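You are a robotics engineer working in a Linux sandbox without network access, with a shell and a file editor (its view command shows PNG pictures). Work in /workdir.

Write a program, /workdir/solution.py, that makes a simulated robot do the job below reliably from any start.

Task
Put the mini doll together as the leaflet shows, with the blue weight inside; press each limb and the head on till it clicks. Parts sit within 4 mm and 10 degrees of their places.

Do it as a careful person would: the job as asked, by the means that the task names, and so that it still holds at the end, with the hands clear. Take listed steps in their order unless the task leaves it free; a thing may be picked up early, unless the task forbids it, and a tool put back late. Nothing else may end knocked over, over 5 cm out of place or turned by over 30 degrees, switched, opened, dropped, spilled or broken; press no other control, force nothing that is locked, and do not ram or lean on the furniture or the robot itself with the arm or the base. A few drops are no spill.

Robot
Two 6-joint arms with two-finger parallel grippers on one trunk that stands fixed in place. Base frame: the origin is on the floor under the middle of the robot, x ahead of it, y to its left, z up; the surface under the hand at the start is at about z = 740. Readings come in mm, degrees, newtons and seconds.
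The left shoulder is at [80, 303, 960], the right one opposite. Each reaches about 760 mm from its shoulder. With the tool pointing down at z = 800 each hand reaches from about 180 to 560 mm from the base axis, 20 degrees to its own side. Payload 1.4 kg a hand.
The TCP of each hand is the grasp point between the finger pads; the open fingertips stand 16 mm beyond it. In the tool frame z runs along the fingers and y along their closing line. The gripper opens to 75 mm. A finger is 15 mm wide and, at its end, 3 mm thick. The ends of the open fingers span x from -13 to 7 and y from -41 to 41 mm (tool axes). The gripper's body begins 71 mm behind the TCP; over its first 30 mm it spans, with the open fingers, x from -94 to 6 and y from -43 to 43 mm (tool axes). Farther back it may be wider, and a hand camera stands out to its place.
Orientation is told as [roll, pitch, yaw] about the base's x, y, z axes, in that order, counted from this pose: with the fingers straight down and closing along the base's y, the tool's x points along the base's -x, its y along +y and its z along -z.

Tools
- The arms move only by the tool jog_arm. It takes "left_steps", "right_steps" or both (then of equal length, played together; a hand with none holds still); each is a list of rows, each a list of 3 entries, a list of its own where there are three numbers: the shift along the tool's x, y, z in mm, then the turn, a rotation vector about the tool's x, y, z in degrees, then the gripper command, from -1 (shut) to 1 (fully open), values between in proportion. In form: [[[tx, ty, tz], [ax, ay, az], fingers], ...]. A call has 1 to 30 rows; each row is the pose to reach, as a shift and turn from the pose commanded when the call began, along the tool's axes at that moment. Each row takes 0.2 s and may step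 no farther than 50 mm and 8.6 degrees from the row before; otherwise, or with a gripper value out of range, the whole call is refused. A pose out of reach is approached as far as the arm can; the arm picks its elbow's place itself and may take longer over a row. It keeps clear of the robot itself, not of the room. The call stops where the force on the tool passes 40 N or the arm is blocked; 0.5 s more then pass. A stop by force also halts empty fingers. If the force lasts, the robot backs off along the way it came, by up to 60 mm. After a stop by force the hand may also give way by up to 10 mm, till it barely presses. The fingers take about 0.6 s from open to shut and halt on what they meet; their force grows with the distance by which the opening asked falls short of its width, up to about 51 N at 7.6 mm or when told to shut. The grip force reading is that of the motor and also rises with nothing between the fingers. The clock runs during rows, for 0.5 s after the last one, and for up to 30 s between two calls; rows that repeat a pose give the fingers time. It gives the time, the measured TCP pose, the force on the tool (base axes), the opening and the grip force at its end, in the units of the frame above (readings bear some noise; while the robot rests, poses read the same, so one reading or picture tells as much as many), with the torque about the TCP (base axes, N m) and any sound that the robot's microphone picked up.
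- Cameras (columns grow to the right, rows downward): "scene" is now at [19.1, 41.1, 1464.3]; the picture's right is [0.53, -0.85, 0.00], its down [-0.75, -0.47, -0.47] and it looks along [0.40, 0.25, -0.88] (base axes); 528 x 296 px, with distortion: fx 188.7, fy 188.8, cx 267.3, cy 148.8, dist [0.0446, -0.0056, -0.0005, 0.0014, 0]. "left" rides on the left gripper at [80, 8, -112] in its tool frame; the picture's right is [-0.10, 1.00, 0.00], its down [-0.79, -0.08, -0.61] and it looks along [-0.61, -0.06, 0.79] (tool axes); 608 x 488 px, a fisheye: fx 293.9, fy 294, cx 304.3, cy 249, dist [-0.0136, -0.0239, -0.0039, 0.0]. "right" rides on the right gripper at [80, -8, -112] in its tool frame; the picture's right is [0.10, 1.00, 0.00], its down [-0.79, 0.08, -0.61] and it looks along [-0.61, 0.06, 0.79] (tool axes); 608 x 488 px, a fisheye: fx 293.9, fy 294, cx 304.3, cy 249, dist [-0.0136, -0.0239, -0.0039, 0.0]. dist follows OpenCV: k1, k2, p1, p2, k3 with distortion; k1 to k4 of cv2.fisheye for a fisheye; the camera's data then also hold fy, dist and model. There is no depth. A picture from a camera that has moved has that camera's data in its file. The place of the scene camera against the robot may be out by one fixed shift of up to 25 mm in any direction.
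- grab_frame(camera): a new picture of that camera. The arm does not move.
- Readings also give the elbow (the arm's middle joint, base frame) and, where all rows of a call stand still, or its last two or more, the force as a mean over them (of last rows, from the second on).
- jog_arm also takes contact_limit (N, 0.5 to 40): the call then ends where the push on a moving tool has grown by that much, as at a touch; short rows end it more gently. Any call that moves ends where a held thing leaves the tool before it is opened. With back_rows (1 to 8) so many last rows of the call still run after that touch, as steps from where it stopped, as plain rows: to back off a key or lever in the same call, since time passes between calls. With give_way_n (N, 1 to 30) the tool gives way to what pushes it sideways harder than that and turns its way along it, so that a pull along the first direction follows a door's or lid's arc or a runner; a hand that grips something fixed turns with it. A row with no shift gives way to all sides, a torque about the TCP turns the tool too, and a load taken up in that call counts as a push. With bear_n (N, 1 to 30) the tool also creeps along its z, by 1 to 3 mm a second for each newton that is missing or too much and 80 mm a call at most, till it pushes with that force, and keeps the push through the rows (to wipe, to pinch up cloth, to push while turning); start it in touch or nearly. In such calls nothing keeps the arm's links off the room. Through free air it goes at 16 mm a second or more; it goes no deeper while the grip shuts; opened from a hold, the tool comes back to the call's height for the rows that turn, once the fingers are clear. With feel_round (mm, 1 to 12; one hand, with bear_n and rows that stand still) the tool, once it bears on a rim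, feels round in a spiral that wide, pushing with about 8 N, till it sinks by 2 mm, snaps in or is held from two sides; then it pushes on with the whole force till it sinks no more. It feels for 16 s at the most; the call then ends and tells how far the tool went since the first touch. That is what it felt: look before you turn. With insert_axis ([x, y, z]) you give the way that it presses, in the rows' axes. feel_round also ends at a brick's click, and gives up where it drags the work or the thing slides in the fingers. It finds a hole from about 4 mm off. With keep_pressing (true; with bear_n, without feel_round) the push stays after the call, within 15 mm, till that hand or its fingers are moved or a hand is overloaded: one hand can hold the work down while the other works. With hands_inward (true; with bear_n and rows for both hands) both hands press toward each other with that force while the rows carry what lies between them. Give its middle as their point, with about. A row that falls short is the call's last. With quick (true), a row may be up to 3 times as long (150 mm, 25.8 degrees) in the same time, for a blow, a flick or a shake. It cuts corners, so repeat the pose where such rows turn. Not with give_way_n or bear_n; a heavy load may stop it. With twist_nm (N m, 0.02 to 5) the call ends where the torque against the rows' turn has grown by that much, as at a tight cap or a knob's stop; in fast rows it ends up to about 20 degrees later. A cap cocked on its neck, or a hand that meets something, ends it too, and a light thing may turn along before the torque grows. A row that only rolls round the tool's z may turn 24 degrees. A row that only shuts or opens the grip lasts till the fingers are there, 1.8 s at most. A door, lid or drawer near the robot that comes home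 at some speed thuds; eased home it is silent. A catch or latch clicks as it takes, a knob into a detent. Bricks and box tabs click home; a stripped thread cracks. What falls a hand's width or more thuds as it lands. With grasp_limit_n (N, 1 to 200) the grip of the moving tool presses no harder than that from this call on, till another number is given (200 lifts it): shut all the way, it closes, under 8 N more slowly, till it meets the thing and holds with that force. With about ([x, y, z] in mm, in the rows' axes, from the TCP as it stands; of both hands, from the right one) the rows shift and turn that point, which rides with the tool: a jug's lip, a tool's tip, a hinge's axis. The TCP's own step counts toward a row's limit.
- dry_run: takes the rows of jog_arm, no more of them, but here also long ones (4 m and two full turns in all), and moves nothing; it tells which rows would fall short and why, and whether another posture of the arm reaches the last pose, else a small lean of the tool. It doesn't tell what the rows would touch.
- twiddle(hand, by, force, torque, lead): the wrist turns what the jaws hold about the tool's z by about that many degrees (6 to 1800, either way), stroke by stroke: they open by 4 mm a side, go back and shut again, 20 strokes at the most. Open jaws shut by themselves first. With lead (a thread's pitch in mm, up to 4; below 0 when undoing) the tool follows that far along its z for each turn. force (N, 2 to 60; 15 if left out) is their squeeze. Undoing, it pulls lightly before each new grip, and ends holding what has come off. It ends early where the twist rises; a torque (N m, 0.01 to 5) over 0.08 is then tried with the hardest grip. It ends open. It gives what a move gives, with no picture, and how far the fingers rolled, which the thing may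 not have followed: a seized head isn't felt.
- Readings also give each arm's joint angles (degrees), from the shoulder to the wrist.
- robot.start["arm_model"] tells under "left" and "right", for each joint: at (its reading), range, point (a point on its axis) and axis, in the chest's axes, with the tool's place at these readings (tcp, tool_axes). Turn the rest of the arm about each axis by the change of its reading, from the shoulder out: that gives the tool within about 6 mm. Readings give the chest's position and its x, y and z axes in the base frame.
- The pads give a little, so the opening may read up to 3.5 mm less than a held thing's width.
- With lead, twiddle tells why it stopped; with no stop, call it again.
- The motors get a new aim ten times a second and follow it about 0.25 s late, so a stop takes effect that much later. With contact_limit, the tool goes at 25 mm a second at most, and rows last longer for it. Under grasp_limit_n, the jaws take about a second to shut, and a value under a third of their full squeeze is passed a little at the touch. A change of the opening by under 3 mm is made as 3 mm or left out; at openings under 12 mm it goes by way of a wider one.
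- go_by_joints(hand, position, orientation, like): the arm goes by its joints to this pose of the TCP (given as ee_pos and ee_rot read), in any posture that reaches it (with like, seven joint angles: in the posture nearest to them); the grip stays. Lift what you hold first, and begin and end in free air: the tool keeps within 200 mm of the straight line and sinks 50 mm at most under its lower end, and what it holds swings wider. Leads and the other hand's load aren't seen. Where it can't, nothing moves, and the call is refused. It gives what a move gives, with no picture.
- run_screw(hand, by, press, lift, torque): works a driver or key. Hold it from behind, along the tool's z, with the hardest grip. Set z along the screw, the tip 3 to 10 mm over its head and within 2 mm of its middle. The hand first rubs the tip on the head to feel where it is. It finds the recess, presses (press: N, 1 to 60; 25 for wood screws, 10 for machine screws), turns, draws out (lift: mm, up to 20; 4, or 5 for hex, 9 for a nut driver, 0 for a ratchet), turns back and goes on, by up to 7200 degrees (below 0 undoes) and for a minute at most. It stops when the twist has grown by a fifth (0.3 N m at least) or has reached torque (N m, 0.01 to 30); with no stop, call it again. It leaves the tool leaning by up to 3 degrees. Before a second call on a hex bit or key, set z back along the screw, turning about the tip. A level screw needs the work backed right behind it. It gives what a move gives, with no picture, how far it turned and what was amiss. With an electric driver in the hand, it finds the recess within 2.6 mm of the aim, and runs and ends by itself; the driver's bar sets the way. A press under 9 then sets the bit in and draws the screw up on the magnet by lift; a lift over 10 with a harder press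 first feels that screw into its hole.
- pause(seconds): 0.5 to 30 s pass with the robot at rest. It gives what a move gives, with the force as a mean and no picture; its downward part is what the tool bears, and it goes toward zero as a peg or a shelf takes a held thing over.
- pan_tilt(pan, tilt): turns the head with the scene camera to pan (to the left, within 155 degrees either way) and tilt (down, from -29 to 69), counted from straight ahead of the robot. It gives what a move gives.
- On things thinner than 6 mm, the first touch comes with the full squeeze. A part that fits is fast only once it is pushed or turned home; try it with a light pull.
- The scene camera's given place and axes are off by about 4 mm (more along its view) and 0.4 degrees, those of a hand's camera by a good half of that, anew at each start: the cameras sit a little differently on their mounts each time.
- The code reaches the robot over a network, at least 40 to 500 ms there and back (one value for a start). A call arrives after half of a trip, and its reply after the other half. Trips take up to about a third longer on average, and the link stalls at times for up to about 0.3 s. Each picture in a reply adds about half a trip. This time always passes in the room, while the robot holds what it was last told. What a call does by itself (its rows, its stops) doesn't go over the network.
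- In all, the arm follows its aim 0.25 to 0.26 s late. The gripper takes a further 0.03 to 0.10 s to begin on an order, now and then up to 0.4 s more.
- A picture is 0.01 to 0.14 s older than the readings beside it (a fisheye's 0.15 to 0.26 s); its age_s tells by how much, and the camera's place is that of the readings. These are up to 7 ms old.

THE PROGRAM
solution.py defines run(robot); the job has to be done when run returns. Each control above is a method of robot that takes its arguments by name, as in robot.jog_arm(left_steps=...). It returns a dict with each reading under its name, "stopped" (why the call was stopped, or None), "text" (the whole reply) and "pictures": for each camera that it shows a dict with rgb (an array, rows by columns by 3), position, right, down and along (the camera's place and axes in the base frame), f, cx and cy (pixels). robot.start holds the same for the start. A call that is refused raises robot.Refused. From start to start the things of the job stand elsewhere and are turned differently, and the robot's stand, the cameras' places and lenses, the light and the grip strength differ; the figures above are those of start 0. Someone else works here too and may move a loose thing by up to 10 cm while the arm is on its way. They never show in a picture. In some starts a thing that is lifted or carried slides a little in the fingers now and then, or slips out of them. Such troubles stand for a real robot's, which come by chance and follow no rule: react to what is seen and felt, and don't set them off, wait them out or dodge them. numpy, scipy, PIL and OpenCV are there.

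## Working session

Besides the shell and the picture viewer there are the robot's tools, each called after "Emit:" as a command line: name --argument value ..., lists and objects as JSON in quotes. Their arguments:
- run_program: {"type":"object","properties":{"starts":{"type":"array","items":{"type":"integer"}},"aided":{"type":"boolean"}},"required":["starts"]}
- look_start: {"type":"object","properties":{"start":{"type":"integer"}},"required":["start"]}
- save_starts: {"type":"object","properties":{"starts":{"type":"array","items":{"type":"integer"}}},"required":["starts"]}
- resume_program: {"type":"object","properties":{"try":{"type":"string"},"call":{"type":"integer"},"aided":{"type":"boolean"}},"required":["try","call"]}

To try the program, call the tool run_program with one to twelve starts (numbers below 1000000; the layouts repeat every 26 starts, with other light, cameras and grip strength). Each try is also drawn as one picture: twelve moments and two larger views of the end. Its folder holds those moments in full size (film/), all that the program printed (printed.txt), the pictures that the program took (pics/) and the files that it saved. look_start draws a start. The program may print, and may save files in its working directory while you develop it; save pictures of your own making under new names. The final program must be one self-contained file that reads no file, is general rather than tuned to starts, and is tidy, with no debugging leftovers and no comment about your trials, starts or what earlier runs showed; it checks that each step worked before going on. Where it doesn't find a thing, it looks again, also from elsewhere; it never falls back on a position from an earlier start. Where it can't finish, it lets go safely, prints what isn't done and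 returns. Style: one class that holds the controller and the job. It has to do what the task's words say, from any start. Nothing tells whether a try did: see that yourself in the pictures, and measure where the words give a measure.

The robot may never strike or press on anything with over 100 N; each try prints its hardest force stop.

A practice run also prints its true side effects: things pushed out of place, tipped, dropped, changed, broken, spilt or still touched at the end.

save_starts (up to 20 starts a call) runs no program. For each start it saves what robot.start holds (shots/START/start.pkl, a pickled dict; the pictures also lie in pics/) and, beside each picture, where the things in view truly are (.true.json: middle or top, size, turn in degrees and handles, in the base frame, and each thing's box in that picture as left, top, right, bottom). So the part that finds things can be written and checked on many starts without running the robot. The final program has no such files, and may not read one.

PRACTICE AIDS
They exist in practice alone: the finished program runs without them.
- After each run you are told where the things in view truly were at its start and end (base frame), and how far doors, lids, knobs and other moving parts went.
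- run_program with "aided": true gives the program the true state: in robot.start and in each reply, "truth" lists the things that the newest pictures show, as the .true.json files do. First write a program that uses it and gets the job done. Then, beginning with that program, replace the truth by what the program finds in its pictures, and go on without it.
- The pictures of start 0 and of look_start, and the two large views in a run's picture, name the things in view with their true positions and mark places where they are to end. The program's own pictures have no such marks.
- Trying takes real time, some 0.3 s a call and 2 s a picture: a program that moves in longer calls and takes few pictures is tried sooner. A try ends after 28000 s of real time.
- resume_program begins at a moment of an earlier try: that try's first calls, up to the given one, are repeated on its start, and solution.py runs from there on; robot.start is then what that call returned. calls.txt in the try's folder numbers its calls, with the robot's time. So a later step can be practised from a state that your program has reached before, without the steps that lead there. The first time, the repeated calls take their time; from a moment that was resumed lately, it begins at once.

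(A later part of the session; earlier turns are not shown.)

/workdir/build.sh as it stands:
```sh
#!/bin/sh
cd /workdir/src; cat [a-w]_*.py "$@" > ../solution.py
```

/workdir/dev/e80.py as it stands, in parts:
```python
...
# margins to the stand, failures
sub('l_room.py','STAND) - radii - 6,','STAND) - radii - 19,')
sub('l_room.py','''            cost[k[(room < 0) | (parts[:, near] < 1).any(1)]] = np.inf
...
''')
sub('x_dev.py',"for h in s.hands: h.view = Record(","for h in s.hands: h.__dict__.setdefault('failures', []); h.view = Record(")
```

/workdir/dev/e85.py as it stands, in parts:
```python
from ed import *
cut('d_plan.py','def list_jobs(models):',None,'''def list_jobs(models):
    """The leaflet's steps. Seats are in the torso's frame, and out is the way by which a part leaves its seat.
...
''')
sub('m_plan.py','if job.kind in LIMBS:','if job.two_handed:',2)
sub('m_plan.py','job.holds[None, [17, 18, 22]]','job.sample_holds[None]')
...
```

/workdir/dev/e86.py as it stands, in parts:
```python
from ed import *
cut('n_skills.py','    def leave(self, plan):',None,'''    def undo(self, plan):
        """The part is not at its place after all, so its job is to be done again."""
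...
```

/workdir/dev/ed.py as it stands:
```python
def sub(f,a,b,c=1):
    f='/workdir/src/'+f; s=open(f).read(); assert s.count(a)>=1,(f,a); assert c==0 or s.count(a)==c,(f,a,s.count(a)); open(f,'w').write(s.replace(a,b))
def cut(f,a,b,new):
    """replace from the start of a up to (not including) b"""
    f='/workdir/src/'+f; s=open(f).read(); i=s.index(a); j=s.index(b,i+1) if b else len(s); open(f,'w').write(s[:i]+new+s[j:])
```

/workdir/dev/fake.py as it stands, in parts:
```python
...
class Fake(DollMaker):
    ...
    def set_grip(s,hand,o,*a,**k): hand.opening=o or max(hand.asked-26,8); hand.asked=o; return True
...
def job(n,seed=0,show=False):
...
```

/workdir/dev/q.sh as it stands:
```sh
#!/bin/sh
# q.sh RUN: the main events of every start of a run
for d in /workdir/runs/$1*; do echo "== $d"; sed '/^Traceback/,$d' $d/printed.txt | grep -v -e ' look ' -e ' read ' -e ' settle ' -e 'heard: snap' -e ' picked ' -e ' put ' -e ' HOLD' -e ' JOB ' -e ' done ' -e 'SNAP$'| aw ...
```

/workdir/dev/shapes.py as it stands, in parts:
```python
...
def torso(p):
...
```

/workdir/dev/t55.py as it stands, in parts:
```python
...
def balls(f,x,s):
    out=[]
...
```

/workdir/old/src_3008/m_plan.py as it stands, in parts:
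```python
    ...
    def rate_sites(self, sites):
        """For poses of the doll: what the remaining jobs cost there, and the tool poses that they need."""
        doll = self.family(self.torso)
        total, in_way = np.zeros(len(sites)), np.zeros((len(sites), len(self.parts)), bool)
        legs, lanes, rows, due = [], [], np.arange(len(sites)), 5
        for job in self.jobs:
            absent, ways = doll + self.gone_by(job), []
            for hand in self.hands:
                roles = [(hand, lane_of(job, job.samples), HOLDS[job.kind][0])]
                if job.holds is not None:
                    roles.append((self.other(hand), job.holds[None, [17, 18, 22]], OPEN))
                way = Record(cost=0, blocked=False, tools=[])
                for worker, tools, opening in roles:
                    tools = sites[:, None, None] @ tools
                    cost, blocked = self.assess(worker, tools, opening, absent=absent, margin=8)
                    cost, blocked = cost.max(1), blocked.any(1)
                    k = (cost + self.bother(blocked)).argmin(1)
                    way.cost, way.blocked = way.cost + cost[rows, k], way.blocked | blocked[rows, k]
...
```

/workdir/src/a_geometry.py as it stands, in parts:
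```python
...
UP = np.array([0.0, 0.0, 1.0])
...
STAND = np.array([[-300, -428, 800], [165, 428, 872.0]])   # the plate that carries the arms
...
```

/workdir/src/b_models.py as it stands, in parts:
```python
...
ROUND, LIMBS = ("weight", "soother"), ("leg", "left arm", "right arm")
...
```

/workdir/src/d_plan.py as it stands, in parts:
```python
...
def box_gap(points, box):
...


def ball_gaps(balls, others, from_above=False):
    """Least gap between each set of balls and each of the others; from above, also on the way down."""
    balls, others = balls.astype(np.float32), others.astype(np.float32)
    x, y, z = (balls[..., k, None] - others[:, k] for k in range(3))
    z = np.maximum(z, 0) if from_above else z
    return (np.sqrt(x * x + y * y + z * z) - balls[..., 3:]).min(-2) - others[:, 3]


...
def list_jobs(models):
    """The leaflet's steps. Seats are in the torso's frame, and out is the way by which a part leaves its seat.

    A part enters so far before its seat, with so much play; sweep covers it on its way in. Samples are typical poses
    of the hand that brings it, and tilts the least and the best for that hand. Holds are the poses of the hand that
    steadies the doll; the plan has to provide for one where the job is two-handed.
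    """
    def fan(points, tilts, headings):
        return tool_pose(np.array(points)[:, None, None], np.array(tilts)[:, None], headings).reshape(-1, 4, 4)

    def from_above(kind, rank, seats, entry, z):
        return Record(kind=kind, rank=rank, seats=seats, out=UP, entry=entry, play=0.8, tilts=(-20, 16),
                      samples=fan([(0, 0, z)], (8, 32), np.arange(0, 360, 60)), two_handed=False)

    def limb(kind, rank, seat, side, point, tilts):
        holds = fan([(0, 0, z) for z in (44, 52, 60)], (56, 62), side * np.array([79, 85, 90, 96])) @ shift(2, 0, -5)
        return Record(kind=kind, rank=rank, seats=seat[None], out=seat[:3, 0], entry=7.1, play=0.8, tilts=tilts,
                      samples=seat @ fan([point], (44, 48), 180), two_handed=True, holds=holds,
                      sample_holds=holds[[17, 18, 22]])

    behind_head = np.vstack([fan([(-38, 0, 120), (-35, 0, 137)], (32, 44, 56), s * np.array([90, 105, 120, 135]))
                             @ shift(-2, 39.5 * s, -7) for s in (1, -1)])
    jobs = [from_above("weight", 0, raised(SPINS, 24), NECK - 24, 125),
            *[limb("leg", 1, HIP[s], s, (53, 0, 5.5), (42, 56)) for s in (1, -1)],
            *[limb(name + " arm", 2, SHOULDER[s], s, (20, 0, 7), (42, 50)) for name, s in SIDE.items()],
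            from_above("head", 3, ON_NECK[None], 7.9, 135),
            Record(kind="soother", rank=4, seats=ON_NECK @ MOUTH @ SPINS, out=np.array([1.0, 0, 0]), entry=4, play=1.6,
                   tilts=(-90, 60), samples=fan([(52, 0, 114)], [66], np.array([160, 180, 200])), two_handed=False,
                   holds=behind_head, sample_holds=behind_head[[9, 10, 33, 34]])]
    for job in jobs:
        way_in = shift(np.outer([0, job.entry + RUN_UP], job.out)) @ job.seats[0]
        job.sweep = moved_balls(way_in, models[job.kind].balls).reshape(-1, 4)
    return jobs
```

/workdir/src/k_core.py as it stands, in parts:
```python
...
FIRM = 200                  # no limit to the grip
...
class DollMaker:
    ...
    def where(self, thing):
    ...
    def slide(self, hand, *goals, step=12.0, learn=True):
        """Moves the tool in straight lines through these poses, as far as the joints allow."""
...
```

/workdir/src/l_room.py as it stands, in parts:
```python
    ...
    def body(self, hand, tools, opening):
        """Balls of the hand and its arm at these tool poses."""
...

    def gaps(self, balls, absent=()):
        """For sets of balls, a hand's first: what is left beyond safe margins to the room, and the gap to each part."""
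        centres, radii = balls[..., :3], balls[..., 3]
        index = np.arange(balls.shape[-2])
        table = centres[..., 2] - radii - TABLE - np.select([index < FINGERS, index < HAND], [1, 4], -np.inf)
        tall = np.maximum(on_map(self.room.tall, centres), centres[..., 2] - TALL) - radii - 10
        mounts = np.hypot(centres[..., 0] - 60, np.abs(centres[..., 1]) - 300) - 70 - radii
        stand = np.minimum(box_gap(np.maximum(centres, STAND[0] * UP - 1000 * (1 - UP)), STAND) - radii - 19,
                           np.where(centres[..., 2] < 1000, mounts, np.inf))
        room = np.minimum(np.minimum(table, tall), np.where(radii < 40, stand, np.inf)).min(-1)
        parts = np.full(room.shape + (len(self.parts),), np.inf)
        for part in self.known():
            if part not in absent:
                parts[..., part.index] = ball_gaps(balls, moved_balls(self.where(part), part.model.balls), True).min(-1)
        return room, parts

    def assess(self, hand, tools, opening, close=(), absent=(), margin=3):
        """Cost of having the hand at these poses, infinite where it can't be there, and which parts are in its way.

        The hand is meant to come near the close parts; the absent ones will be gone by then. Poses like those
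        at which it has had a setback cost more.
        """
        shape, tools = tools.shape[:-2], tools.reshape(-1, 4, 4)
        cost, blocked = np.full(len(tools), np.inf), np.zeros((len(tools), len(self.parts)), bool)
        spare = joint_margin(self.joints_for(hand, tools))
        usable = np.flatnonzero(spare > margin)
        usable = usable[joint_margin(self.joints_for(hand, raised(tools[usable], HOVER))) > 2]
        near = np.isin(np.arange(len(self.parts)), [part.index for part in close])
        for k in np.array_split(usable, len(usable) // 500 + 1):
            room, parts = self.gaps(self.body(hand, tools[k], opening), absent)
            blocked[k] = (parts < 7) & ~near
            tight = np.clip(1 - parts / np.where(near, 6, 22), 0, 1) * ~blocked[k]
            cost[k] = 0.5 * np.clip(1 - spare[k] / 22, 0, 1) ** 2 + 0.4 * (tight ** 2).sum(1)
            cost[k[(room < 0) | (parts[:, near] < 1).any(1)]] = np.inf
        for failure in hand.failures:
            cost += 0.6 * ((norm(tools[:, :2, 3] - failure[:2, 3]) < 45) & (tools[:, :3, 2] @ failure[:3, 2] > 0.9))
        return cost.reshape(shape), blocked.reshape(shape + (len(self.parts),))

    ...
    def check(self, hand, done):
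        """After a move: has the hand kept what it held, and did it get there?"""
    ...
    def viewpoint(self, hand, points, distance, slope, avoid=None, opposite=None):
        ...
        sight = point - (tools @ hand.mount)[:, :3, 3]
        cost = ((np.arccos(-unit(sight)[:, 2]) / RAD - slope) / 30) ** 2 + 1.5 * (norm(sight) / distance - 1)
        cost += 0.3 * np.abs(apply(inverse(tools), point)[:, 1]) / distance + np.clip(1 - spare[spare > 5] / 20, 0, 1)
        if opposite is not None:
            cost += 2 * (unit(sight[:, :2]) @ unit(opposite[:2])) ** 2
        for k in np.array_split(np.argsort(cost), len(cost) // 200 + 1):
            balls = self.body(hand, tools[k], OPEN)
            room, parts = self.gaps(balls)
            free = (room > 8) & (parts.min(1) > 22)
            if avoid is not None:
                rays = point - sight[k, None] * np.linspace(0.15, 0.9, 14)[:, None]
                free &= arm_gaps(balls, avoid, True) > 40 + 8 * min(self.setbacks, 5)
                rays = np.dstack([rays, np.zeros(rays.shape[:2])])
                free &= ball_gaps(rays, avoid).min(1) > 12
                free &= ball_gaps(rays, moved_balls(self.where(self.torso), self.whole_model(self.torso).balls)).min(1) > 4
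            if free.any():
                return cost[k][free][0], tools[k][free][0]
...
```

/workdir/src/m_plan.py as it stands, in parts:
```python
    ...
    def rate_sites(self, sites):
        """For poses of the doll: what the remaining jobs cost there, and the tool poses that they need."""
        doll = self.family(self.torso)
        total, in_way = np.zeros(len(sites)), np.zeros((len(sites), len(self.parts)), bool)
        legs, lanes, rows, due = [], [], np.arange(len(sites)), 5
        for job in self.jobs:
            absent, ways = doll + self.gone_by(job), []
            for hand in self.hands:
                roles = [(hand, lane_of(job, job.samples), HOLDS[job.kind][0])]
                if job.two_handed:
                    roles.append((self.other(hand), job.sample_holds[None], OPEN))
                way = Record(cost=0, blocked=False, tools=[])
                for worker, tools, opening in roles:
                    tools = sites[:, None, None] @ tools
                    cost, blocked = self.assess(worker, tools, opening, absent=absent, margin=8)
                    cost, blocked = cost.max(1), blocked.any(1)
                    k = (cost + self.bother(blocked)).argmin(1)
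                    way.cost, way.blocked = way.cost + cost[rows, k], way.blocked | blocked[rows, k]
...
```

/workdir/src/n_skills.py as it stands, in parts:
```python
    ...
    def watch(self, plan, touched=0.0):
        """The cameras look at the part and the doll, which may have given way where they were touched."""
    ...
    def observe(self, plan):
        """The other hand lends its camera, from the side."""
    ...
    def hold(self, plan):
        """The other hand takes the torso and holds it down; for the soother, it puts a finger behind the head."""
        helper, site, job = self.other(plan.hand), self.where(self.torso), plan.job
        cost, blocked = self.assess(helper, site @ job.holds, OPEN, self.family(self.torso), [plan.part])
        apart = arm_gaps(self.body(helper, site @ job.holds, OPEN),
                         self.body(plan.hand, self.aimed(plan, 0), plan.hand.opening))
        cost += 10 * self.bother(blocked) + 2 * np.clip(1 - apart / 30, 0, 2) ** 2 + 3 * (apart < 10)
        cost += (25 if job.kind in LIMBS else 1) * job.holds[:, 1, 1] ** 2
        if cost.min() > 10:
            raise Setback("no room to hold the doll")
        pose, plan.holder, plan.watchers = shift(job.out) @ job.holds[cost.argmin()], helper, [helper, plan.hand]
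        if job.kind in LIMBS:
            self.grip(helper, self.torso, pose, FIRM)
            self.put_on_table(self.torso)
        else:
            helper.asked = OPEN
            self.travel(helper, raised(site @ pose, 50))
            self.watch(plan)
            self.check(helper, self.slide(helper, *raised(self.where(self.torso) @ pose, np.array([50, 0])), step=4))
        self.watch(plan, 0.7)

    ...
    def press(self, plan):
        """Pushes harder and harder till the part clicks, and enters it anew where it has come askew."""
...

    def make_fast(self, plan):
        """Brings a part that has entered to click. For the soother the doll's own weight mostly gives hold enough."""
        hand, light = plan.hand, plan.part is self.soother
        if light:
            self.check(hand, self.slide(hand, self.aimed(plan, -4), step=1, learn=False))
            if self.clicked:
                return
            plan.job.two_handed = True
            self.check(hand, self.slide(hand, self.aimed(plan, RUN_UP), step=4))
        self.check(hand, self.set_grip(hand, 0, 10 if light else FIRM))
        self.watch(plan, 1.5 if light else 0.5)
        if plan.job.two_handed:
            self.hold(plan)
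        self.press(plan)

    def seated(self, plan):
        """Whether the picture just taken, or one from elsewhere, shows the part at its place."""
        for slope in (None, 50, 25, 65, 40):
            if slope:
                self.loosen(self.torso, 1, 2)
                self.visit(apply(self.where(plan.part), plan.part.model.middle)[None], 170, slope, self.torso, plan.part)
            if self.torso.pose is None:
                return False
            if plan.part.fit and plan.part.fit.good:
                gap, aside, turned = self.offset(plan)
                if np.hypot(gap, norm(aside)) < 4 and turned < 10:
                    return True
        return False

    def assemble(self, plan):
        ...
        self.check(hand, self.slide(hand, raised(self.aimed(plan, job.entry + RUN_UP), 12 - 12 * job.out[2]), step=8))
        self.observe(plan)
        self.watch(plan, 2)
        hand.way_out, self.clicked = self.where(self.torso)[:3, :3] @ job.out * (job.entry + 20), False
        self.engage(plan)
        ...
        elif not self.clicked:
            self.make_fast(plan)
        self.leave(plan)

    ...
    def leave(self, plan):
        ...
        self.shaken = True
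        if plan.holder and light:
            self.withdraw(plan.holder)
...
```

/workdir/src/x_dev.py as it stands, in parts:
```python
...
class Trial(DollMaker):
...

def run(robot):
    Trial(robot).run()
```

```bash
cd /workdir/dev; export OMP_NUM_THREADS=1 OPENBLAS_NUM_THREADS=1; cat > e87.py <<'E'
from ed import *
sub('d_plan.py','np.arange(0, 360, 60)), two_handed=False)','np.arange(0, 360, 60)), holds=None)')
sub('d_plan.py','''180), two_handed=True, holds=holds,
                      sample_holds=''','''180), holds=holds, sample_holds=''')
sub('d_plan.py','np.array([160, 180, 200])), two_handed=False,','np.array([160, 180, 200])),')
sub('d_plan.py','steadies the doll; the plan has to provide for one where the job is two-handed.','steadies the doll meanwhile.')
sub('m_plan.py','if job.two_handed:','if job.holds is not None:',2)
cut('n_skills.py','    def make_fast(self','    def seated(self','')
sub('n_skills.py','''        self.observe(plan)
        self.watch(plan, 2)
''','''        if part is self.soother:
            self.hold(plan)
        else:
            self.observe(plan)
            self.watch(plan, 2)
''')
sub('n_skills.py','''            self.make_fast(plan)
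''','''            self.check(hand, self.set_grip(hand, 0, 10 if part is self.soother else FIRM))
            self.watch(plan, 0.5)
            if job.kind in LIMBS:
                self.hold(plan)
            self.press(plan)
''')
sub('n_skills.py','''            self.watch(plan)
            self.check(helper, self.slide(helper, *raised''','''            self.watch(plan, 2)
            self.check(helper, self.slide(helper, *raised''')
sub('n_skills.py','if plan.holder and light:','if light:')
# the stand
sub('l_room.py','''        mounts = np.hypot(centres[..., 0] - 60, np.abs(centres[..., 1]) - 300) - 70 - radii
        stand = np.minimum(box_gap(np.maximum(centres, STAND[0] * UP - 1000 * (1 - UP)), STAND) - radii - 19,
                           np.where(centres[..., 2] < 1000, mounts, np.inf))
        room = np.minimum(np.minimum(table, tall), np.where(radii < 40, stand, np.inf)).min(-1)
''','''        room = np.minimum(np.minimum(table, tall).min(-1), stand_gap(balls) - 6)
''')
sub('d_plan.py','def ball_gaps(','''def stand_gap(balls):
    """Least gap of each set of balls, those of the arm apart, to the plate and the mounts that carry the arms."""
    centres, radii = balls[..., :3], balls[..., 3]
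    plate = box_gap(np.maximum(centres, STAND[0] * UP - 1000 * (1 - UP)), STAND)
    mounts = np.hypot(centres[..., 0] - 60, np.abs(centres[..., 1]) - 300) - 64
    gaps = np.minimum(plate, np.where(centres[..., 2] < 1000, mounts, np.inf)) - radii
    return np.where(radii < 40, gaps, np.inf).min(-1)


def ball_gaps(''')
sub('l_room.py','''            room, parts = self.gaps(self.body(hand, tools[k], opening), absent)
            blocked[k]''','''            balls = self.body(hand, tools[k], opening)
            room, parts = self.gaps(balls, absent)
            blocked[k]''')
sub('l_room.py','''0.4 * (tight ** 2).sum(1)
''','''0.4 * (tight ** 2).sum(1)
            cost[k] += 5 * np.clip((20 - stand_gap(balls)) / 14, 0, 1)
''')
sub('l_room.py','free = (room > 8) & (parts.min(1) > 22)','free = (room > 8) & (parts.min(1) > 22) & (stand_gap(balls) > 22)')
E
python3 e87.py; sed -i 's/if plan.part is s.soother and s.offset(plan)\[0\]<1 and .*/pass/' fake.py;  timeout 570 python3 fake.py 2>&1 > ../tmp/fake.txt; awk '{n=gsub(/CLOSE/,"CLOSE"); print $1,$2,$4,$6,n, ($0~/SETBACK|NOOBS|ARMS|LIMIT/ ? $0 : "")}' ../tmp/fake.txt | cut -c1-400 | tr '\n' ';'; grep -o "HOLD([^)]*)" ../tmp/fake.txt | sort | uniq -c; grep "^23\|^16" ../tmp/fake.txt; grep -c "torso.*torso" ../tmp/fake.txt
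```

```text
0 31s 3 0 0 ;1 33s 4 0 0 ;2 27s 5 0 0 ;3 41s 4 0 1 ;4 22s 2 0 0 ;5 26s 4 0 0 ;6 36s 4 0 0 ;7 30s 5 0 0 ;8 31s 4 0 0 ;9 31s 4 0 0 ;10 27s 3 0 0 ;11 23s 2 0 0 ;12 36s 3 0 2 ;13 27s 5 0 0 ;14 27s 6 0 0 ;15 30s 5 0 0 ;17 15s 3 0 0 ;16 26s 3 0 2 ;18 27s 5 0 0 ;19 26s 4 0 0 ;20 24s 2 0 1 ;21 23s 4 0 0 ;22 28s 4 0 0 ;23 39s 4 0 2 ;24 25s 2 0 0 ;25 21s 2 0 0 ;      1 HOLD(tilt32 head-105 apart74)
      1 HOLD(tilt32 head-254 apart70)
      1 HOLD(tilt43 head-104 apart75)
      1 HOLD(tilt43 head-105 apart82)
      3 HOLD(tilt43 head-255 apart82)
      1 HOLD(tilt44 head-120 apart80)
      2 HOLD(tilt44 head-254 apart82)
      1 HOLD(tilt55 head-104 apart81)
      1 HOLD(tilt55 head-239 apart69)
      3 HOLD(tilt55 head-255 apart81)
      3 HOLD(tilt55 head-89 apart87)
      1 HOLD(tilt55 head89 apart87)
      3 HOLD(tilt56 head-105 apart81)
      1 HOLD(tilt56 head-239 apart69)
      3 HOLD(tilt56 head-269 apart87)
16  26s moves 3 left 0 | L:torso(24)>485,163,176 L:weight(16)*15 R:leg(48)*48 L:leg(48)*48 L:rarm(48) CLOSE2[l 11/13 room2 right arm69 arms519] CLOSE2[l 0/9 room2 torso63 arms518]*44 L:larm(48)>427,-31,-124 R:larm(48)*44 R:head(24)>413,-78,33 L:head(16)*16 R:soother(-24) HOLD(tilt43 head-255 apart82)*66
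23  39s moves 4 left 0 | L:torso(24)>466,17,-157 L:weight(-16)*-15 R:leg(48)*48 L:leg(16)>302,384,-104 L:leg(48)*48 L:larm(40) CLOSE0[l 13/14 room0 left arm69 arms529]>282,269,-77 CLOSE0[l 0/10 room0 right arm50 arms529] R:larm(48)*44 L:rarm(8)>280,469,-90 L:rarm(48)*44 L:head(24)*24 R:soother(-24) HOLD(tilt56 head-269 apart87)*66
2
```

```bash
cd /workdir/dev; python3 - <<'E'
from ed import *
cut('x_dev.py','def run(robot):',None,'''def run(robot):
    os.makedirs('dbg', exist_ok=True); out = sys.stdout; sys.stdout = open('dbg/log.txt', 'w', 1)
    try: Trial(robot).run()
    finally:
        sys.stdout = out; lines = open('dbg/log.txt').read().split('\\n')
        print('; '.join(l[9:] for l in lines if l.startswith('Setback'))[:400], '|', lines[-2])
''')
E
sed -i 's|^for d in /workdir/runs/$1\*; do |for d in /workdir/runs/$1*; do [ -f $d/dbg/log.txt ] \&\& cp $d/dbg/log.txt $d/printed.txt; |' q.sh; cd ..; ./build.sh x_dev.py; python3 -m py_compile solution.py; df -h /workdir | tail -1
```

```text
/dev/vda        252G   13G   69G  16% /
```

Emit:
run_program --starts '[127,133,141,142,143,145,147,148,150,151,152,155]'

```text
start 127: the program ran to its end; ended at 1234 s after 672 calls; force stops 0; side effects: none; picture: runs/057_start127/film.png
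truly, at the start (base frame, mm): mini doll torso middle [470.0, 26.0, 788.0], turned -37.0 degrees; body weight middle [120.0, 460.0, 781.0], turned 69.0 degrees; mini doll leg middle [277.0, 365.0, 758.0], turned 66.0 degrees; mini doll leg middle [314.0, 286.0, 758.0], turned 75.0 degrees; mini doll arm middle [262.0, 483.0, 750.0], turned -159.0 degrees; mini doll arm middle [412.0, 332.0, 750.0], turned -126.0 degrees; mini doll head middle [551.0, 206.0, 774.0], turned 68.0 degrees; magnetic soother middle [341.0, 157.0, 748.0], turned -150.0 degrees; leaflet middle [461.0, 559.0, 873.0], turned -55.0 degrees; pink baby t-shirt middle [731.0, -117.0, 742.0], its own corners (two of the hem, then the upper outer ends) [[721.0, -344.0, 742.0], [512.0, -174.0, 745.0], [623.0, 83.0, 743.0], [948.0, -181.0, 743.0]], the middle of its top edge [832.0, 8.0, 742.0], 100% lying open
truly, at the end (base frame, mm): mini doll torso middle [482.0, 19.0, 788.0], turned -74.0 degrees; mini doll leg middle [412.0, 31.0, 760.0], turned -109.0 degrees; mini doll leg middle [430.0, -29.0, 760.0], turned 142.0 degrees; mini doll arm middle [442.0, 55.0, 810.0], turned -150.0 degrees; mini doll arm middle [467.0, -33.0, 810.0], turned -178.0 degrees; mini doll head middle [479.0, 18.0, 862.0], turned -74.0 degrees; magnetic soother middle [440.0, 7.0, 846.0], turned 106.0 degrees; leaflet middle [461.0, 559.0, 873.0], turned -55.0 degrees
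 | The doll is put together.

start 133: the program ran to its end; ended at 1253 s after 791 calls; force stops 0; side effects: none; picture: runs/057_start133/film.png
truly, at the start (base frame, mm): mini doll torso middle [467.0, 197.0, 788.0], turned -101.0 degrees; body weight middle [239.0, 188.0, 781.0], turned -147.0 degrees; mini doll leg middle [301.0, 143.0, 758.0], turned 9.0 degrees; mini doll leg middle [267.0, -153.0, 758.0], turned 36.0 degrees; mini doll arm middle [372.0, 1.0, 750.0], turned -176.0 degrees; mini doll arm middle [441.0, -109.0, 750.0], turned 179.0 degrees; mini doll head middle [383.0, -374.0, 774.0], turned -130.0 degrees; magnetic soother middle [274.0, -285.0, 748.0], turned 61.0 degrees; pink baby t-shirt middle [433.0, -650.0, 742.0], its own corners (two of the hem, then the upper outer ends) [[266.0, -803.0, 742.0], [238.0, -535.0, 745.0], [499.0, -433.0, 743.0], [542.0, -849.0, 743.0]], the middle of its top edge [593.0, -633.0, 742.0], 100% lying open; leaflet middle [652.0, 34.0, 873.0], turned -100.0 degrees
truly, at the end (base frame, mm): mini doll torso middle [461.0, 177.0, 788.0], turned -58.0 degrees; mini doll leg middle [425.0, 117.0, 760.0], turned -39.0 degrees; mini doll leg middle [391.0, 170.0, 760.0], turned 103.0 degrees; mini doll arm middle [413.0, 201.0, 809.0], turned -134.0 degrees; mini doll arm middle [462.0, 123.0, 810.0], turned -162.0 degrees; mini doll head middle [459.0, 176.0, 862.0], turned -59.0 degrees; magnetic soother middle [425.0, 154.0, 846.0], turned 121.0 degrees; pink baby t-shirt middle [433.0, -650.0, 742.0], its own corners (two of the hem, then the upper outer ends) [[266.0, -803.0, 742.0], [238.0, -535.0, 745.0], [499.0, -433.0, 743.0], [542.0, -849.0, 743.0]], the middle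 of its top edge [593.0, -633.0, 742.0], 100% lying open
the left arm has moved | The doll is put together.

start 141: the program ran to its end; ended at 1098 s after 654 calls; force stops 0; side effects: none; picture: runs/057_start141/film.png
truly, at the start (base frame, mm): mini doll torso middle [414.0, 358.0, 788.0], turned 106.0 degrees; body weight middle [448.0, 95.0, 781.0], turned -175.0 degrees; mini doll leg middle [540.0, 321.0, 758.0], turned -21.0 degrees; mini doll leg middle [381.0, -40.0, 758.0], turned 43.0 degrees; mini doll arm middle [476.0, 163.0, 750.0], turned -156.0 degrees; mini doll arm middle [615.0, 56.0, 750.0], turned -167.0 degrees; mini doll head middle [553.0, -160.0, 774.0], turned -105.0 degrees; magnetic soother middle [350.0, 115.0, 748.0], turned 76.0 degrees
truly, at the end (base frame, mm): mini doll torso middle [493.0, 39.0, 788.0], turned -99.0 degrees; mini doll leg middle [435.0, 80.0, 760.0], turned 68.0 degrees; mini doll leg middle [426.0, 18.0, 760.0], turned -94.0 degrees; mini doll arm middle [471.0, 89.0, 809.0], turned -175.0 degrees; mini doll arm middle [458.0, -2.0, 810.0], turned 158.0 degrees; mini doll head middle [490.0, 40.0, 862.0], turned -98.0 degrees; magnetic soother middle [450.0, 46.0, 846.0], turned 82.0 degrees; pink baby t-shirt middle [534.0, -500.0, 742.0], its own corners (two of the hem, then the upper outer ends) [[367.0, -653.0, 742.0], [338.0, -385.0, 745.0], [599.0, -282.0, 743.0], [643.0, -698.0, 743.0]], the middle of its top edge [693.0, -483.0, 742.0], 100% lying open
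the left arm has slid in the fingers | The doll is put together.

start 142: the program did not end by itself; ended at 1023 s after 503 calls; force stops 0; side effects: none; picture: runs/057_start142/film.png
truly, at the start (base frame, mm): mini doll torso middle [450.0, 279.0, 788.0], turned -101.0 degrees; body weight middle [478.0, -22.0, 781.0], turned -18.0 degrees; mini doll leg middle [348.0, 205.0, 758.0], turned 23.0 degrees; mini doll leg middle [364.0, -175.0, 758.0], turned 20.0 degrees; mini doll arm middle [557.0, 176.0, 750.0], turned -168.0 degrees; mini doll arm middle [516.0, -90.0, 750.0], turned -155.0 degrees; mini doll head middle [534.0, 52.0, 774.0], turned -144.0 degrees; magnetic soother middle [336.0, 82.0, 748.0], turned -171.0 degrees; pink baby t-shirt middle [433.0, -550.0, 742.0], its own corners (two of the hem, then the upper outer ends) [[266.0, -703.0, 742.0], [238.0, -435.0, 745.0], [499.0, -333.0, 743.0], [543.0, -749.0, 743.0]], the middle of its top edge [593.0, -533.0, 742.0], 100% lying open
truly, at the end (base frame, mm): mini doll torso middle [500.0, 125.0, 788.0], turned -92.0 degrees; body weight middle [499.0, 125.0, 805.0], turned -68.0 degrees; mini doll leg middle [438.0, 158.0, 760.0], turned 67.0 degrees; mini doll leg middle [435.0, 95.0, 760.0], turned 111.0 degrees; mini doll arm middle [473.0, 171.0, 809.0], turned -168.0 degrees; mini doll arm middle [470.0, 80.0, 810.0], turned 164.0 degrees; mini doll head middle [437.0, -20.0, 774.0], turned -50.0 degrees; magnetic soother middle [336.0, 82.0, 748.0], turned -171.0 degrees; leaflet middle [722.0, 105.0, 873.0], turned -94.0 degrees; pink baby t-shirt middle [433.0, -550.0, 742.0], its own corners (two of the hem, then the upper outer ends) [[266.0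, -703.0, 742.0], [238.0, -435.0, 745.0], [499.0, -333.0, 743.0], [543.0, -749.0, 743.0]], the middle of its top edge [593.0, -533.0, 742.0], 100% lying open

start 143: the program ran to its end; ended at 1607 s after 930 calls; force stops 0; side effects: none; picture: runs/057_start143/film.png
truly, at the start (base frame, mm): mini doll torso middle [491.0, 185.0, 788.0], turned 13.0 degrees; body weight middle [683.0, -13.0, 781.0], turned 3.0 degrees; mini doll leg middle [511.0, 100.0, 758.0], turned -18.0 degrees; mini doll leg middle [472.0, -202.0, 758.0], turned 7.0 degrees; mini doll arm middle [627.0, 139.0, 750.0], turned 150.0 degrees; mini doll arm middle [666.0, -172.0, 750.0], turned -169.0 degrees; mini doll head middle [676.0, -291.0, 774.0], turned 17.0 degrees; magnetic soother middle [686.0, -74.0, 748.0], turned -96.0 degrees
truly, at the end (base frame, mm): mini doll torso middle [541.0, -96.0, 788.0], turned -87.0 degrees; mini doll leg middle [477.0, -68.0, 760.0], turned 79.0 degrees; mini doll leg middle [480.0, -131.0, 760.0], turned -171.0 degrees; mini doll arm middle [510.0, -52.0, 810.0], turned -163.0 degrees; mini doll arm middle [516.0, -143.0, 810.0], turned 169.0 degrees; mini doll head middle [539.0, -96.0, 862.0], turned -86.0 degrees; magnetic soother middle [498.0, -99.0, 846.0], turned 94.0 degrees
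the weight has slid in the fingers; the right arm has moved; the right hand was stopped | The doll is put together.

start 145: the program ran to its end; ended at 1509 s after 862 calls; force stops 0; side effects: none; picture: runs/057_start145/film.png
truly, at the start (base frame, mm): mini doll torso middle [479.0, 90.0, 788.0], turned 88.0 degrees; body weight middle [725.0, 358.0, 781.0], turned 135.0 degrees; mini doll leg middle [587.0, 177.0, 758.0], turned 10.0 degrees; mini doll leg middle [613.0, 105.0, 758.0], turned 3.0 degrees; mini doll arm middle [529.0, 269.0, 750.0], turned 155.0 degrees; mini doll arm middle [654.0, 10.0, 750.0], turned 163.0 degrees; mini doll head middle [594.0, -159.0, 774.0], turned -26.0 degrees; pink baby t-shirt middle [633.0, -450.0, 742.0], its own corners (two of the hem, then the upper outer ends) [[466.0, -603.0, 742.0], [438.0, -335.0, 745.0], [699.0, -233.0, 743.0], [743.0, -649.0, 743.0]], the middle of its top edge [793.0, -433.0, 742.0], 100% lying open
truly, at the end (base frame, mm): mini doll torso middle [527.0, -100.0, 788.0], turned -88.0 degrees; mini doll leg middle [465.0, -133.0, 760.0], turned 117.0 degrees; mini doll leg middle [463.0, -70.0, 760.0], turned 75.0 degrees; mini doll arm middle [497.0, -55.0, 810.0], turned -164.0 degrees; mini doll arm middle [500.0, -147.0, 809.0], turned 168.0 degrees; mini doll head middle [524.0, -100.0, 862.0], turned -88.0 degrees; magnetic soother middle [484.0, -101.0, 846.0], turned 91.0 degrees; pink baby t-shirt middle [633.0, -450.0, 742.0], its own corners (two of the hem, then the upper outer ends) [[466.0, -603.0, 742.0], [438.0, -335.0, 745.0], [699.0, -233.0, 743.0], [743.0, -649.0, 743.0]], the middle of its top edge [793.0, -433.0, 742.0], 100%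 lying open
the torso is not where it was; the weight slipped out; the right arm slipped out | The doll is put together.

start 147: the program ran to its end; ended at 1022 s after 629 calls; force stops 0; side effects: none; picture: runs/057_start147/film.png
truly, at the start (base frame, mm): mini doll torso middle [558.0, 302.0, 788.0], turned 166.0 degrees; body weight middle [714.0, 120.0, 781.0], turned -61.0 degrees; mini doll leg middle [459.0, 165.0, 758.0], turned 11.0 degrees; mini doll leg middle [548.0, -65.0, 758.0], turned 6.0 degrees; mini doll arm middle [536.0, 87.0, 750.0], turned -175.0 degrees; mini doll arm middle [682.0, -130.0, 750.0], turned 170.0 degrees; mini doll head middle [563.0, -190.0, 774.0], turned -154.0 degrees; magnetic soother middle [698.0, 48.0, 748.0], turned -76.0 degrees; pink baby t-shirt middle [633.0, -550.0, 742.0], its own corners (two of the hem, then the upper outer ends) [[466.0, -703.0, 742.0], [438.0, -435.0, 745.0], [699.0, -333.0, 743.0], [743.0, -749.0, 743.0]], the middle of its top edge [793.0, -533.0, 742.0], 100% lying open
truly, at the end (base frame, mm): mini doll torso middle [473.0, 41.0, 788.0], turned -104.0 degrees; mini doll leg middle [404.0, 26.0, 760.0], turned 114.0 degrees; mini doll leg middle [420.0, 87.0, 760.0], turned 59.0 degrees; mini doll arm middle [457.0, 93.0, 810.0], turned 180.0 degrees; mini doll arm middle [434.0, 4.0, 810.0], turned 152.0 degrees; mini doll head middle [470.0, 42.0, 862.0], turned -105.0 degrees; magnetic soother middle [698.0, 48.0, 748.0], turned -76.0 degrees
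no room to set the right arm down; no way to move the soother; no way to move the soother; no way to move the soother; no way to move the soother; no way to move the soother; no way to move the soother; no way to move the soother; no way to move the soother; no way to move the soother; no way to move the soother; no way to move the soother; no way to move the soother; no way to move the soother; n | Not fitted: soother

start 148: the program ran to its end; ended at 1072 s after 694 calls; force stops 0; side effects: none; picture: runs/057_start148/film.png
truly, at the start (base frame, mm): mini doll torso middle [493.0, 92.0, 788.0], turned -149.0 degrees; body weight middle [583.0, 181.0, 781.0], turned 20.0 degrees; mini doll leg middle [450.0, 218.0, 758.0], turned -5.0 degrees; mini doll leg middle [441.0, -7.0, 758.0], turned -18.0 degrees; mini doll arm middle [565.0, 271.0, 750.0], turned -180.0 degrees; mini doll arm middle [608.0, 60.0, 750.0], turned -164.0 degrees; mini doll head middle [542.0, -188.0, 774.0], turned 99.0 degrees; magnetic soother middle [526.0, 16.0, 748.0], turned 19.0 degrees
truly, at the end (base frame, mm): mini doll torso middle [509.0, 96.0, 788.0], turned -105.0 degrees; mini doll leg middle [456.0, 142.0, 760.0], turned 64.0 degrees; mini doll leg middle [440.0, 81.0, 760.0], turned -109.0 degrees; mini doll arm middle [494.0, 147.0, 810.0], turned 179.0 degrees; mini doll arm middle [470.0, 59.0, 810.0], turned 151.0 degrees; mini doll head middle [506.0, 97.0, 862.0], turned -105.0 degrees; magnetic soother middle [468.0, 107.0, 846.0], turned 75.0 degrees; pink baby t-shirt middle [583.0, -500.0, 742.0], its own corners (two of the hem, then the upper outer ends) [[416.0, -653.0, 742.0], [388.0, -385.0, 745.0], [649.0, -283.0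, 743.0], [693.0, -699.0, 743.0]], the middle of its top edge [743.0, -483.0, 742.0], 100% lying open
 | The doll is put together.

start 150: the program did not end by itself; ended at 144 s after 69 calls; force stops 0; side effects: none; picture: runs/057_start150/film.png
truly, at the start (base frame, mm): mini doll torso middle [395.0, 266.0, 788.0], turned 44.0 degrees; body weight middle [527.0, 280.0, 781.0], turned 125.0 degrees; mini doll leg middle [557.0, 83.0, 758.0], turned 1.0 degrees; mini doll leg middle [450.0, -42.0, 758.0], turned 27.0 degrees; mini doll arm middle [566.0, 161.0, 750.0], turned -169.0 degrees; mini doll arm middle [527.0, -122.0, 750.0], turned -173.0 degrees; mini doll head middle [557.0, 9.0, 774.0], turned 97.0 degrees; magnetic soother middle [340.0, -84.0, 748.0], turned -150.0 degrees
truly, at the end (base frame, mm): mini doll torso middle [456.0, 208.0, 788.0], turned -92.0 degrees; body weight middle [527.0, 280.0, 781.0], turned 125.0 degrees; mini doll leg middle [557.0, 83.0, 758.0], turned 1.0 degrees; mini doll leg middle [450.0, -42.0, 758.0], turned 27.0 degrees; mini doll arm middle [566.0, 161.0, 750.0], turned -169.0 degrees; mini doll arm middle [527.0, -122.0, 750.0], turned -173.0 degrees; mini doll head middle [557.0, 9.0, 774.0], turned 97.0 degrees; magnetic soother middle [340.0, -84.0, 748.0], turned -150.0 degrees; leaflet middle [830.0, 89.0, 873.0], turned -85.0 degrees; pink baby t-shirt middle [533.0, -550.0, 742.0], its own corners (two of the hem, then the upper outer ends) [[366.0, -703.0, 742.0], [338.0, -435.0, 745.0], [599.0, -333.0, 743.0], [643.0, -749.0, 743.0]], the middle of its top edge [693.0, -533.0, 742.0], 100% lying open

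start 151: the program ran to its end; ended at 1282 s after 745 calls; force stops 0; side effects: none; picture: runs/057_start151/film.png
truly, at the start (base frame, mm): mini doll torso middle [506.0, 93.0, 788.0], turned -83.0 degrees; body weight middle [469.0, -15.0, 781.0], turned 50.0 degrees; mini doll leg middle [543.0, 250.0, 758.0], turned 23.0 degrees; mini doll leg middle [621.0, -152.0, 758.0], turned 6.0 degrees; mini doll arm middle [697.0, 153.0, 750.0], turned 170.0 degrees; mini doll arm middle [666.0, -6.0, 750.0], turned 172.0 degrees; mini doll head middle [548.0, -301.0, 774.0], turned -120.0 degrees; magnetic soother middle [590.0, 63.0, 748.0], turned -84.0 degrees; pink baby t-shirt middle [633.0, -550.0, 742.0], its own corners (two of the hem, then the upper outer ends) [[466.0, -703.0, 742.0], [438.0, -435.0, 745.0], [699.0, -333.0, 743.0], [743.0, -749.0, 743.0]], the middle of its top edge [793.0, -533.0, 742.0], 100% lying open
truly, at the end (base frame, mm): mini doll torso middle [518.0, 130.0, 788.0], turned -88.0 degrees; mini doll leg middle [454.0, 159.0, 760.0], turned 77.0 degrees; mini doll leg middle [456.0, 96.0, 760.0], turned -115.0 degrees; mini doll arm middle [488.0, 174.0, 810.0], turned -164.0 degrees; mini doll arm middle [491.0, 83.0, 809.0], turned 168.0 degrees; mini doll head middle [515.0, 129.0, 862.0], turned -88.0 degrees; magnetic soother middle [475.0, 128.0, 846.0], turned -89.0 degrees
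 | The doll is put together.

start 152: the program ran to its end; ended at 1389 s after 852 calls; force stops 0; side effects: none; picture: runs/057_start152/film.png
truly, at the start (base frame, mm): mini doll torso middle [519.0, -201.0, 788.0], turned -172.0 degrees; body weight middle [686.0, 263.0, 781.0], turned -9.0 degrees; mini doll leg middle [464.0, 210.0, 758.0], turned 37.0 degrees; mini doll leg middle [586.0, -11.0, 758.0], turned 12.0 degrees; mini doll arm middle [562.0, 233.0, 750.0], turned -149.0 degrees; mini doll arm middle [626.0, -76.0, 750.0], turned -172.0 degrees; mini doll head middle [564.0, 75.0, 774.0], turned 115.0 degrees; magnetic soother middle [633.0, 66.0, 748.0], turned -174.0 degrees
truly, at the end (base frame, mm): mini doll torso middle [487.0, 158.0, 788.0], turned -89.0 degrees; mini doll leg middle [423.0, 188.0, 760.0], turned 73.0 degrees; mini doll leg middle [424.0, 125.0, 760.0], turned -69.0 degrees; mini doll arm middle [457.0, 203.0, 809.0], turned -165.0 degrees; mini doll arm middle [459.0, 111.0, 810.0], turned 167.0 degrees; mini doll head middle [484.0, 158.0, 862.0], turned -89.0 degrees; magnetic soother middle [443.0, 157.0, 846.0], turned -89.0 degrees; pink baby t-shirt middle [583.0, -550.0, 742.0], its own corners (two of the hem, then the upper outer ends) [[416.0, -703.0, 742.0], [388.0, -435.0, 745.0], [649.0, -333.0, 743.0], [693.0, -749.0, 743.0]], the middle of its top edge [743.0, -533.0, 742.0], 100% lying open
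 | The doll is put together.

start 155: the program ran to its end; ended at 1066 s after 618 calls; force stops 0; side effects: none; picture: runs/057_start155/film.png
truly, at the start (base frame, mm): mini doll torso middle [462.0, -209.0, 788.0], turned 71.0 degrees; body weight middle [406.0, 365.0, 781.0], turned 61.0 degrees; mini doll leg middle [591.0, 328.0, 758.0], turned 10.0 degrees; mini doll leg middle [420.0, -18.0, 758.0], turned -28.0 degrees; mini doll arm middle [622.0, 200.0, 750.0], turned -144.0 degrees; mini doll arm middle [562.0, -33.0, 750.0], turned 147.0 degrees; mini doll head middle [527.0, 106.0, 774.0], turned -84.0 degrees; magnetic soother middle [416.0, 268.0, 748.0], turned -78.0 degrees
truly, at the end (base frame, mm): mini doll torso middle [490.0, -170.0, 788.0], turned -87.0 degrees; mini doll leg middle [425.0, -142.0, 760.0], turned -114.0 degrees; mini doll leg middle [428.0, -205.0, 760.0], turned 132.0 degrees; mini doll arm middle [459.0, -126.0, 810.0], turned -163.0 degrees; mini doll arm middle [464.0, -217.0, 810.0], turned 169.0 degrees; mini doll head middle [487.0, -170.0, 862.0], turned -87.0 degrees; magnetic soother middle [447.0, -172.0, 846.0], turned 92.0 degrees; pink baby t-shirt middle [583.0, -500.0, 742.0], its own corners (two of the hem, then the upper outer ends) [[416.0, -653.0, 742.0], [388.0, -385.0, 745.0], [649.0, -283.0, 743.0], [693.0, -699.0, 743.0]], the middle of its top edge [743.0, -483.0, 742.0], 100% lying open
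 | The doll is put together.
```

```bash
cd /workdir; ls; ls runs | tail -20; ls runs/057_start142 runs/057_start150; cat runs/057_start142/printed.txt | tail -20; echo ------; cat runs/057_start150/printed.txt | tail; tail -15 runs/057_start142/dbg/log.txt; echo -----; tail -15 runs/057_start150/dbg/log.txt
```

```text
__pycache__
build.sh
dbg
dev
old
pics
resume.sh
runs
shots
solution.py
src
start0
tmp
054_start114
055_start114
056_start1
056_start118
056_start127
056_start132
056_start136
056_start146
057_start127
057_start133
057_start141
057_start142
057_start143
057_start145
057_start147
057_start148
057_start150
057_start151
057_start152
057_start155
runs/057_start142:
calls.txt
dbg
film
film.png
pics
printed.txt
solution.py

runs/057_start150:
calls.txt
dbg
film
film.png
pics
printed.txt
solution.py
------
#477 read [ 2.69 -0.4   0.31] seen [ 2.64 -0.31  0.28 -0.03  0.14  0.17] F [-3.  -2.4  0.3]
#477 HOLD
#481 look left True torso:0.80/216/1 head:0.92/137/8 weigh:0.95/60/0 leg:0.94/117/4 !lefta:0.27/21/0 right:0.79/103/0 sooth:0.91/48/0
#484 look left True torso:0.79/437/1 !head:0.96/25/0 weigh:0.90/61/0 leg:0.76/354/0 leg:0.76/157/1 !lefta:0.36/52/0 right:0.66/128/0 sooth:0.86/41/0
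#487 look left True torso:0.77/387/1 head:0.71/57/0 weigh:0.72/38/0 leg:0.71/350/1 leg:0.71/129/0 !lefta:0.27/16/0 right:0.60/207/0 sooth:0.64/26/0
#489 look left True torso:0.75/355/2 head:0.64/56/0 leg:0.69/355/4 leg:0.65/114/0 lefta:0.84/32/0 right:0.54/175/0 !sooth:0.53/17/0
#492 look left True torso:0.73/323/0 !head:0.47/58/1 leg:0.64/356/1 leg:0.69/118/2 lefta:0.67/44/0 !right:0.45/197/1 !sooth:0.59/22/0
#493 look right True torso:0.91/217/0 !weigh:1.01/20/0 leg:0.82/144/0 leg:0.92/295/0 lefta:0.86/99/0 right:0.83/57/0 sooth:0.91/67/0
#493 read [ 2.7  -0.3   0.42] seen [ 2.82 -0.37 -0.32  0.43  0.44 -1.16] F [-1.9 -2.8  1.8]
#494 jog_arm ['heard: snap']
#494 pulse left arm (8, 0) True SNAP
#496 look right True torso:0.85/282/0 !weigh:0.89/25/0 leg:0.87/144/0 leg:0.92/302/0 lefta:0.87/98/0 !right:0.69/20/0 sooth:0.91/68/0
#498 look right True torso:0.62/202/0 weigh:0.92/53/0 leg:0.94/155/0 leg:0.96/199/0 lefta:0.90/77/0 right:0.82/51/0 sooth:0.89/72/0
#502 look left True torso:0.80/370/0 head:0.54/51/0 leg:0.65/357/1 leg:0.52/121/0 lefta:0.87/40/1 right:0.52/181/0 sooth:0.69/24/0
#503 done left arm [ 1.09  0.45  0.7   1.77  0.68 -1.56]
-----
#36 look right True torso:0.84/295/6 head:0.98/151/0 leg:0.97/132/1 leg:0.98/136/4 lefta:0.96/139/0 right:0.92/125/0
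#39 look right True head:0.97/99/0 leg:0.95/131/1 lefta:0.97/120/0
#41 PICK left torso at [393.79 265.04 740.25  -0.13   0.04 -46.13] tilt 24
#44 look left True torso:0.90/615/0 head:0.98/141/0 weigh:0.97/176/0 leg:0.97/131/1 right:0.97/149/0
#46 look left True torso:0.89/741/2 head:0.93/116/0 weigh:1.00/179/0 leg:0.98/134/0 right:0.96/148/0
#49 look left True torso:0.91/776/2 weigh:0.99/155/0 leg:0.98/135/0 right:0.96/144/0
#51 look left True torso:0.91/783/0 weigh:1.04/81/0 leg:0.95/135/0 right:0.95/148/0
#54 look left True torso:0.84/583/0 leg:0.98/136/0 right:0.95/146/0
#56 picked 47.0 [ 0.08  1.01  2.72  0.14 -0.35  0.35]
#56 PUT [455.   205.71 740.     0.     0.   178.54]
#58 look left True torso:0.83/580/0 head:0.97/151/0 weigh:0.96/209/1 leg:0.95/225/1 right:0.92/228/1
#60 look left True torso:0.82/537/0 head:0.93/150/0 weigh:0.94/231/2 leg:0.94/233/0 !leg:0.83/28/0 right:0.89/243/2
#66 look left True torso:0.84/658/0 head:0.76/68/0 weigh:0.89/259/0 leg:0.88/151/0 leg:0.79/90/0 right:0.86/231/1
#69 look left True torso:0.87/616/0 head:0.98/128/0 leg:0.95/202/0 leg:0.91/122/0 right:0.94/205/1 sooth:0.74/27/0
#69 put [ 0.38 -0.39  0.53  0.12 -0.26  0.13]
```

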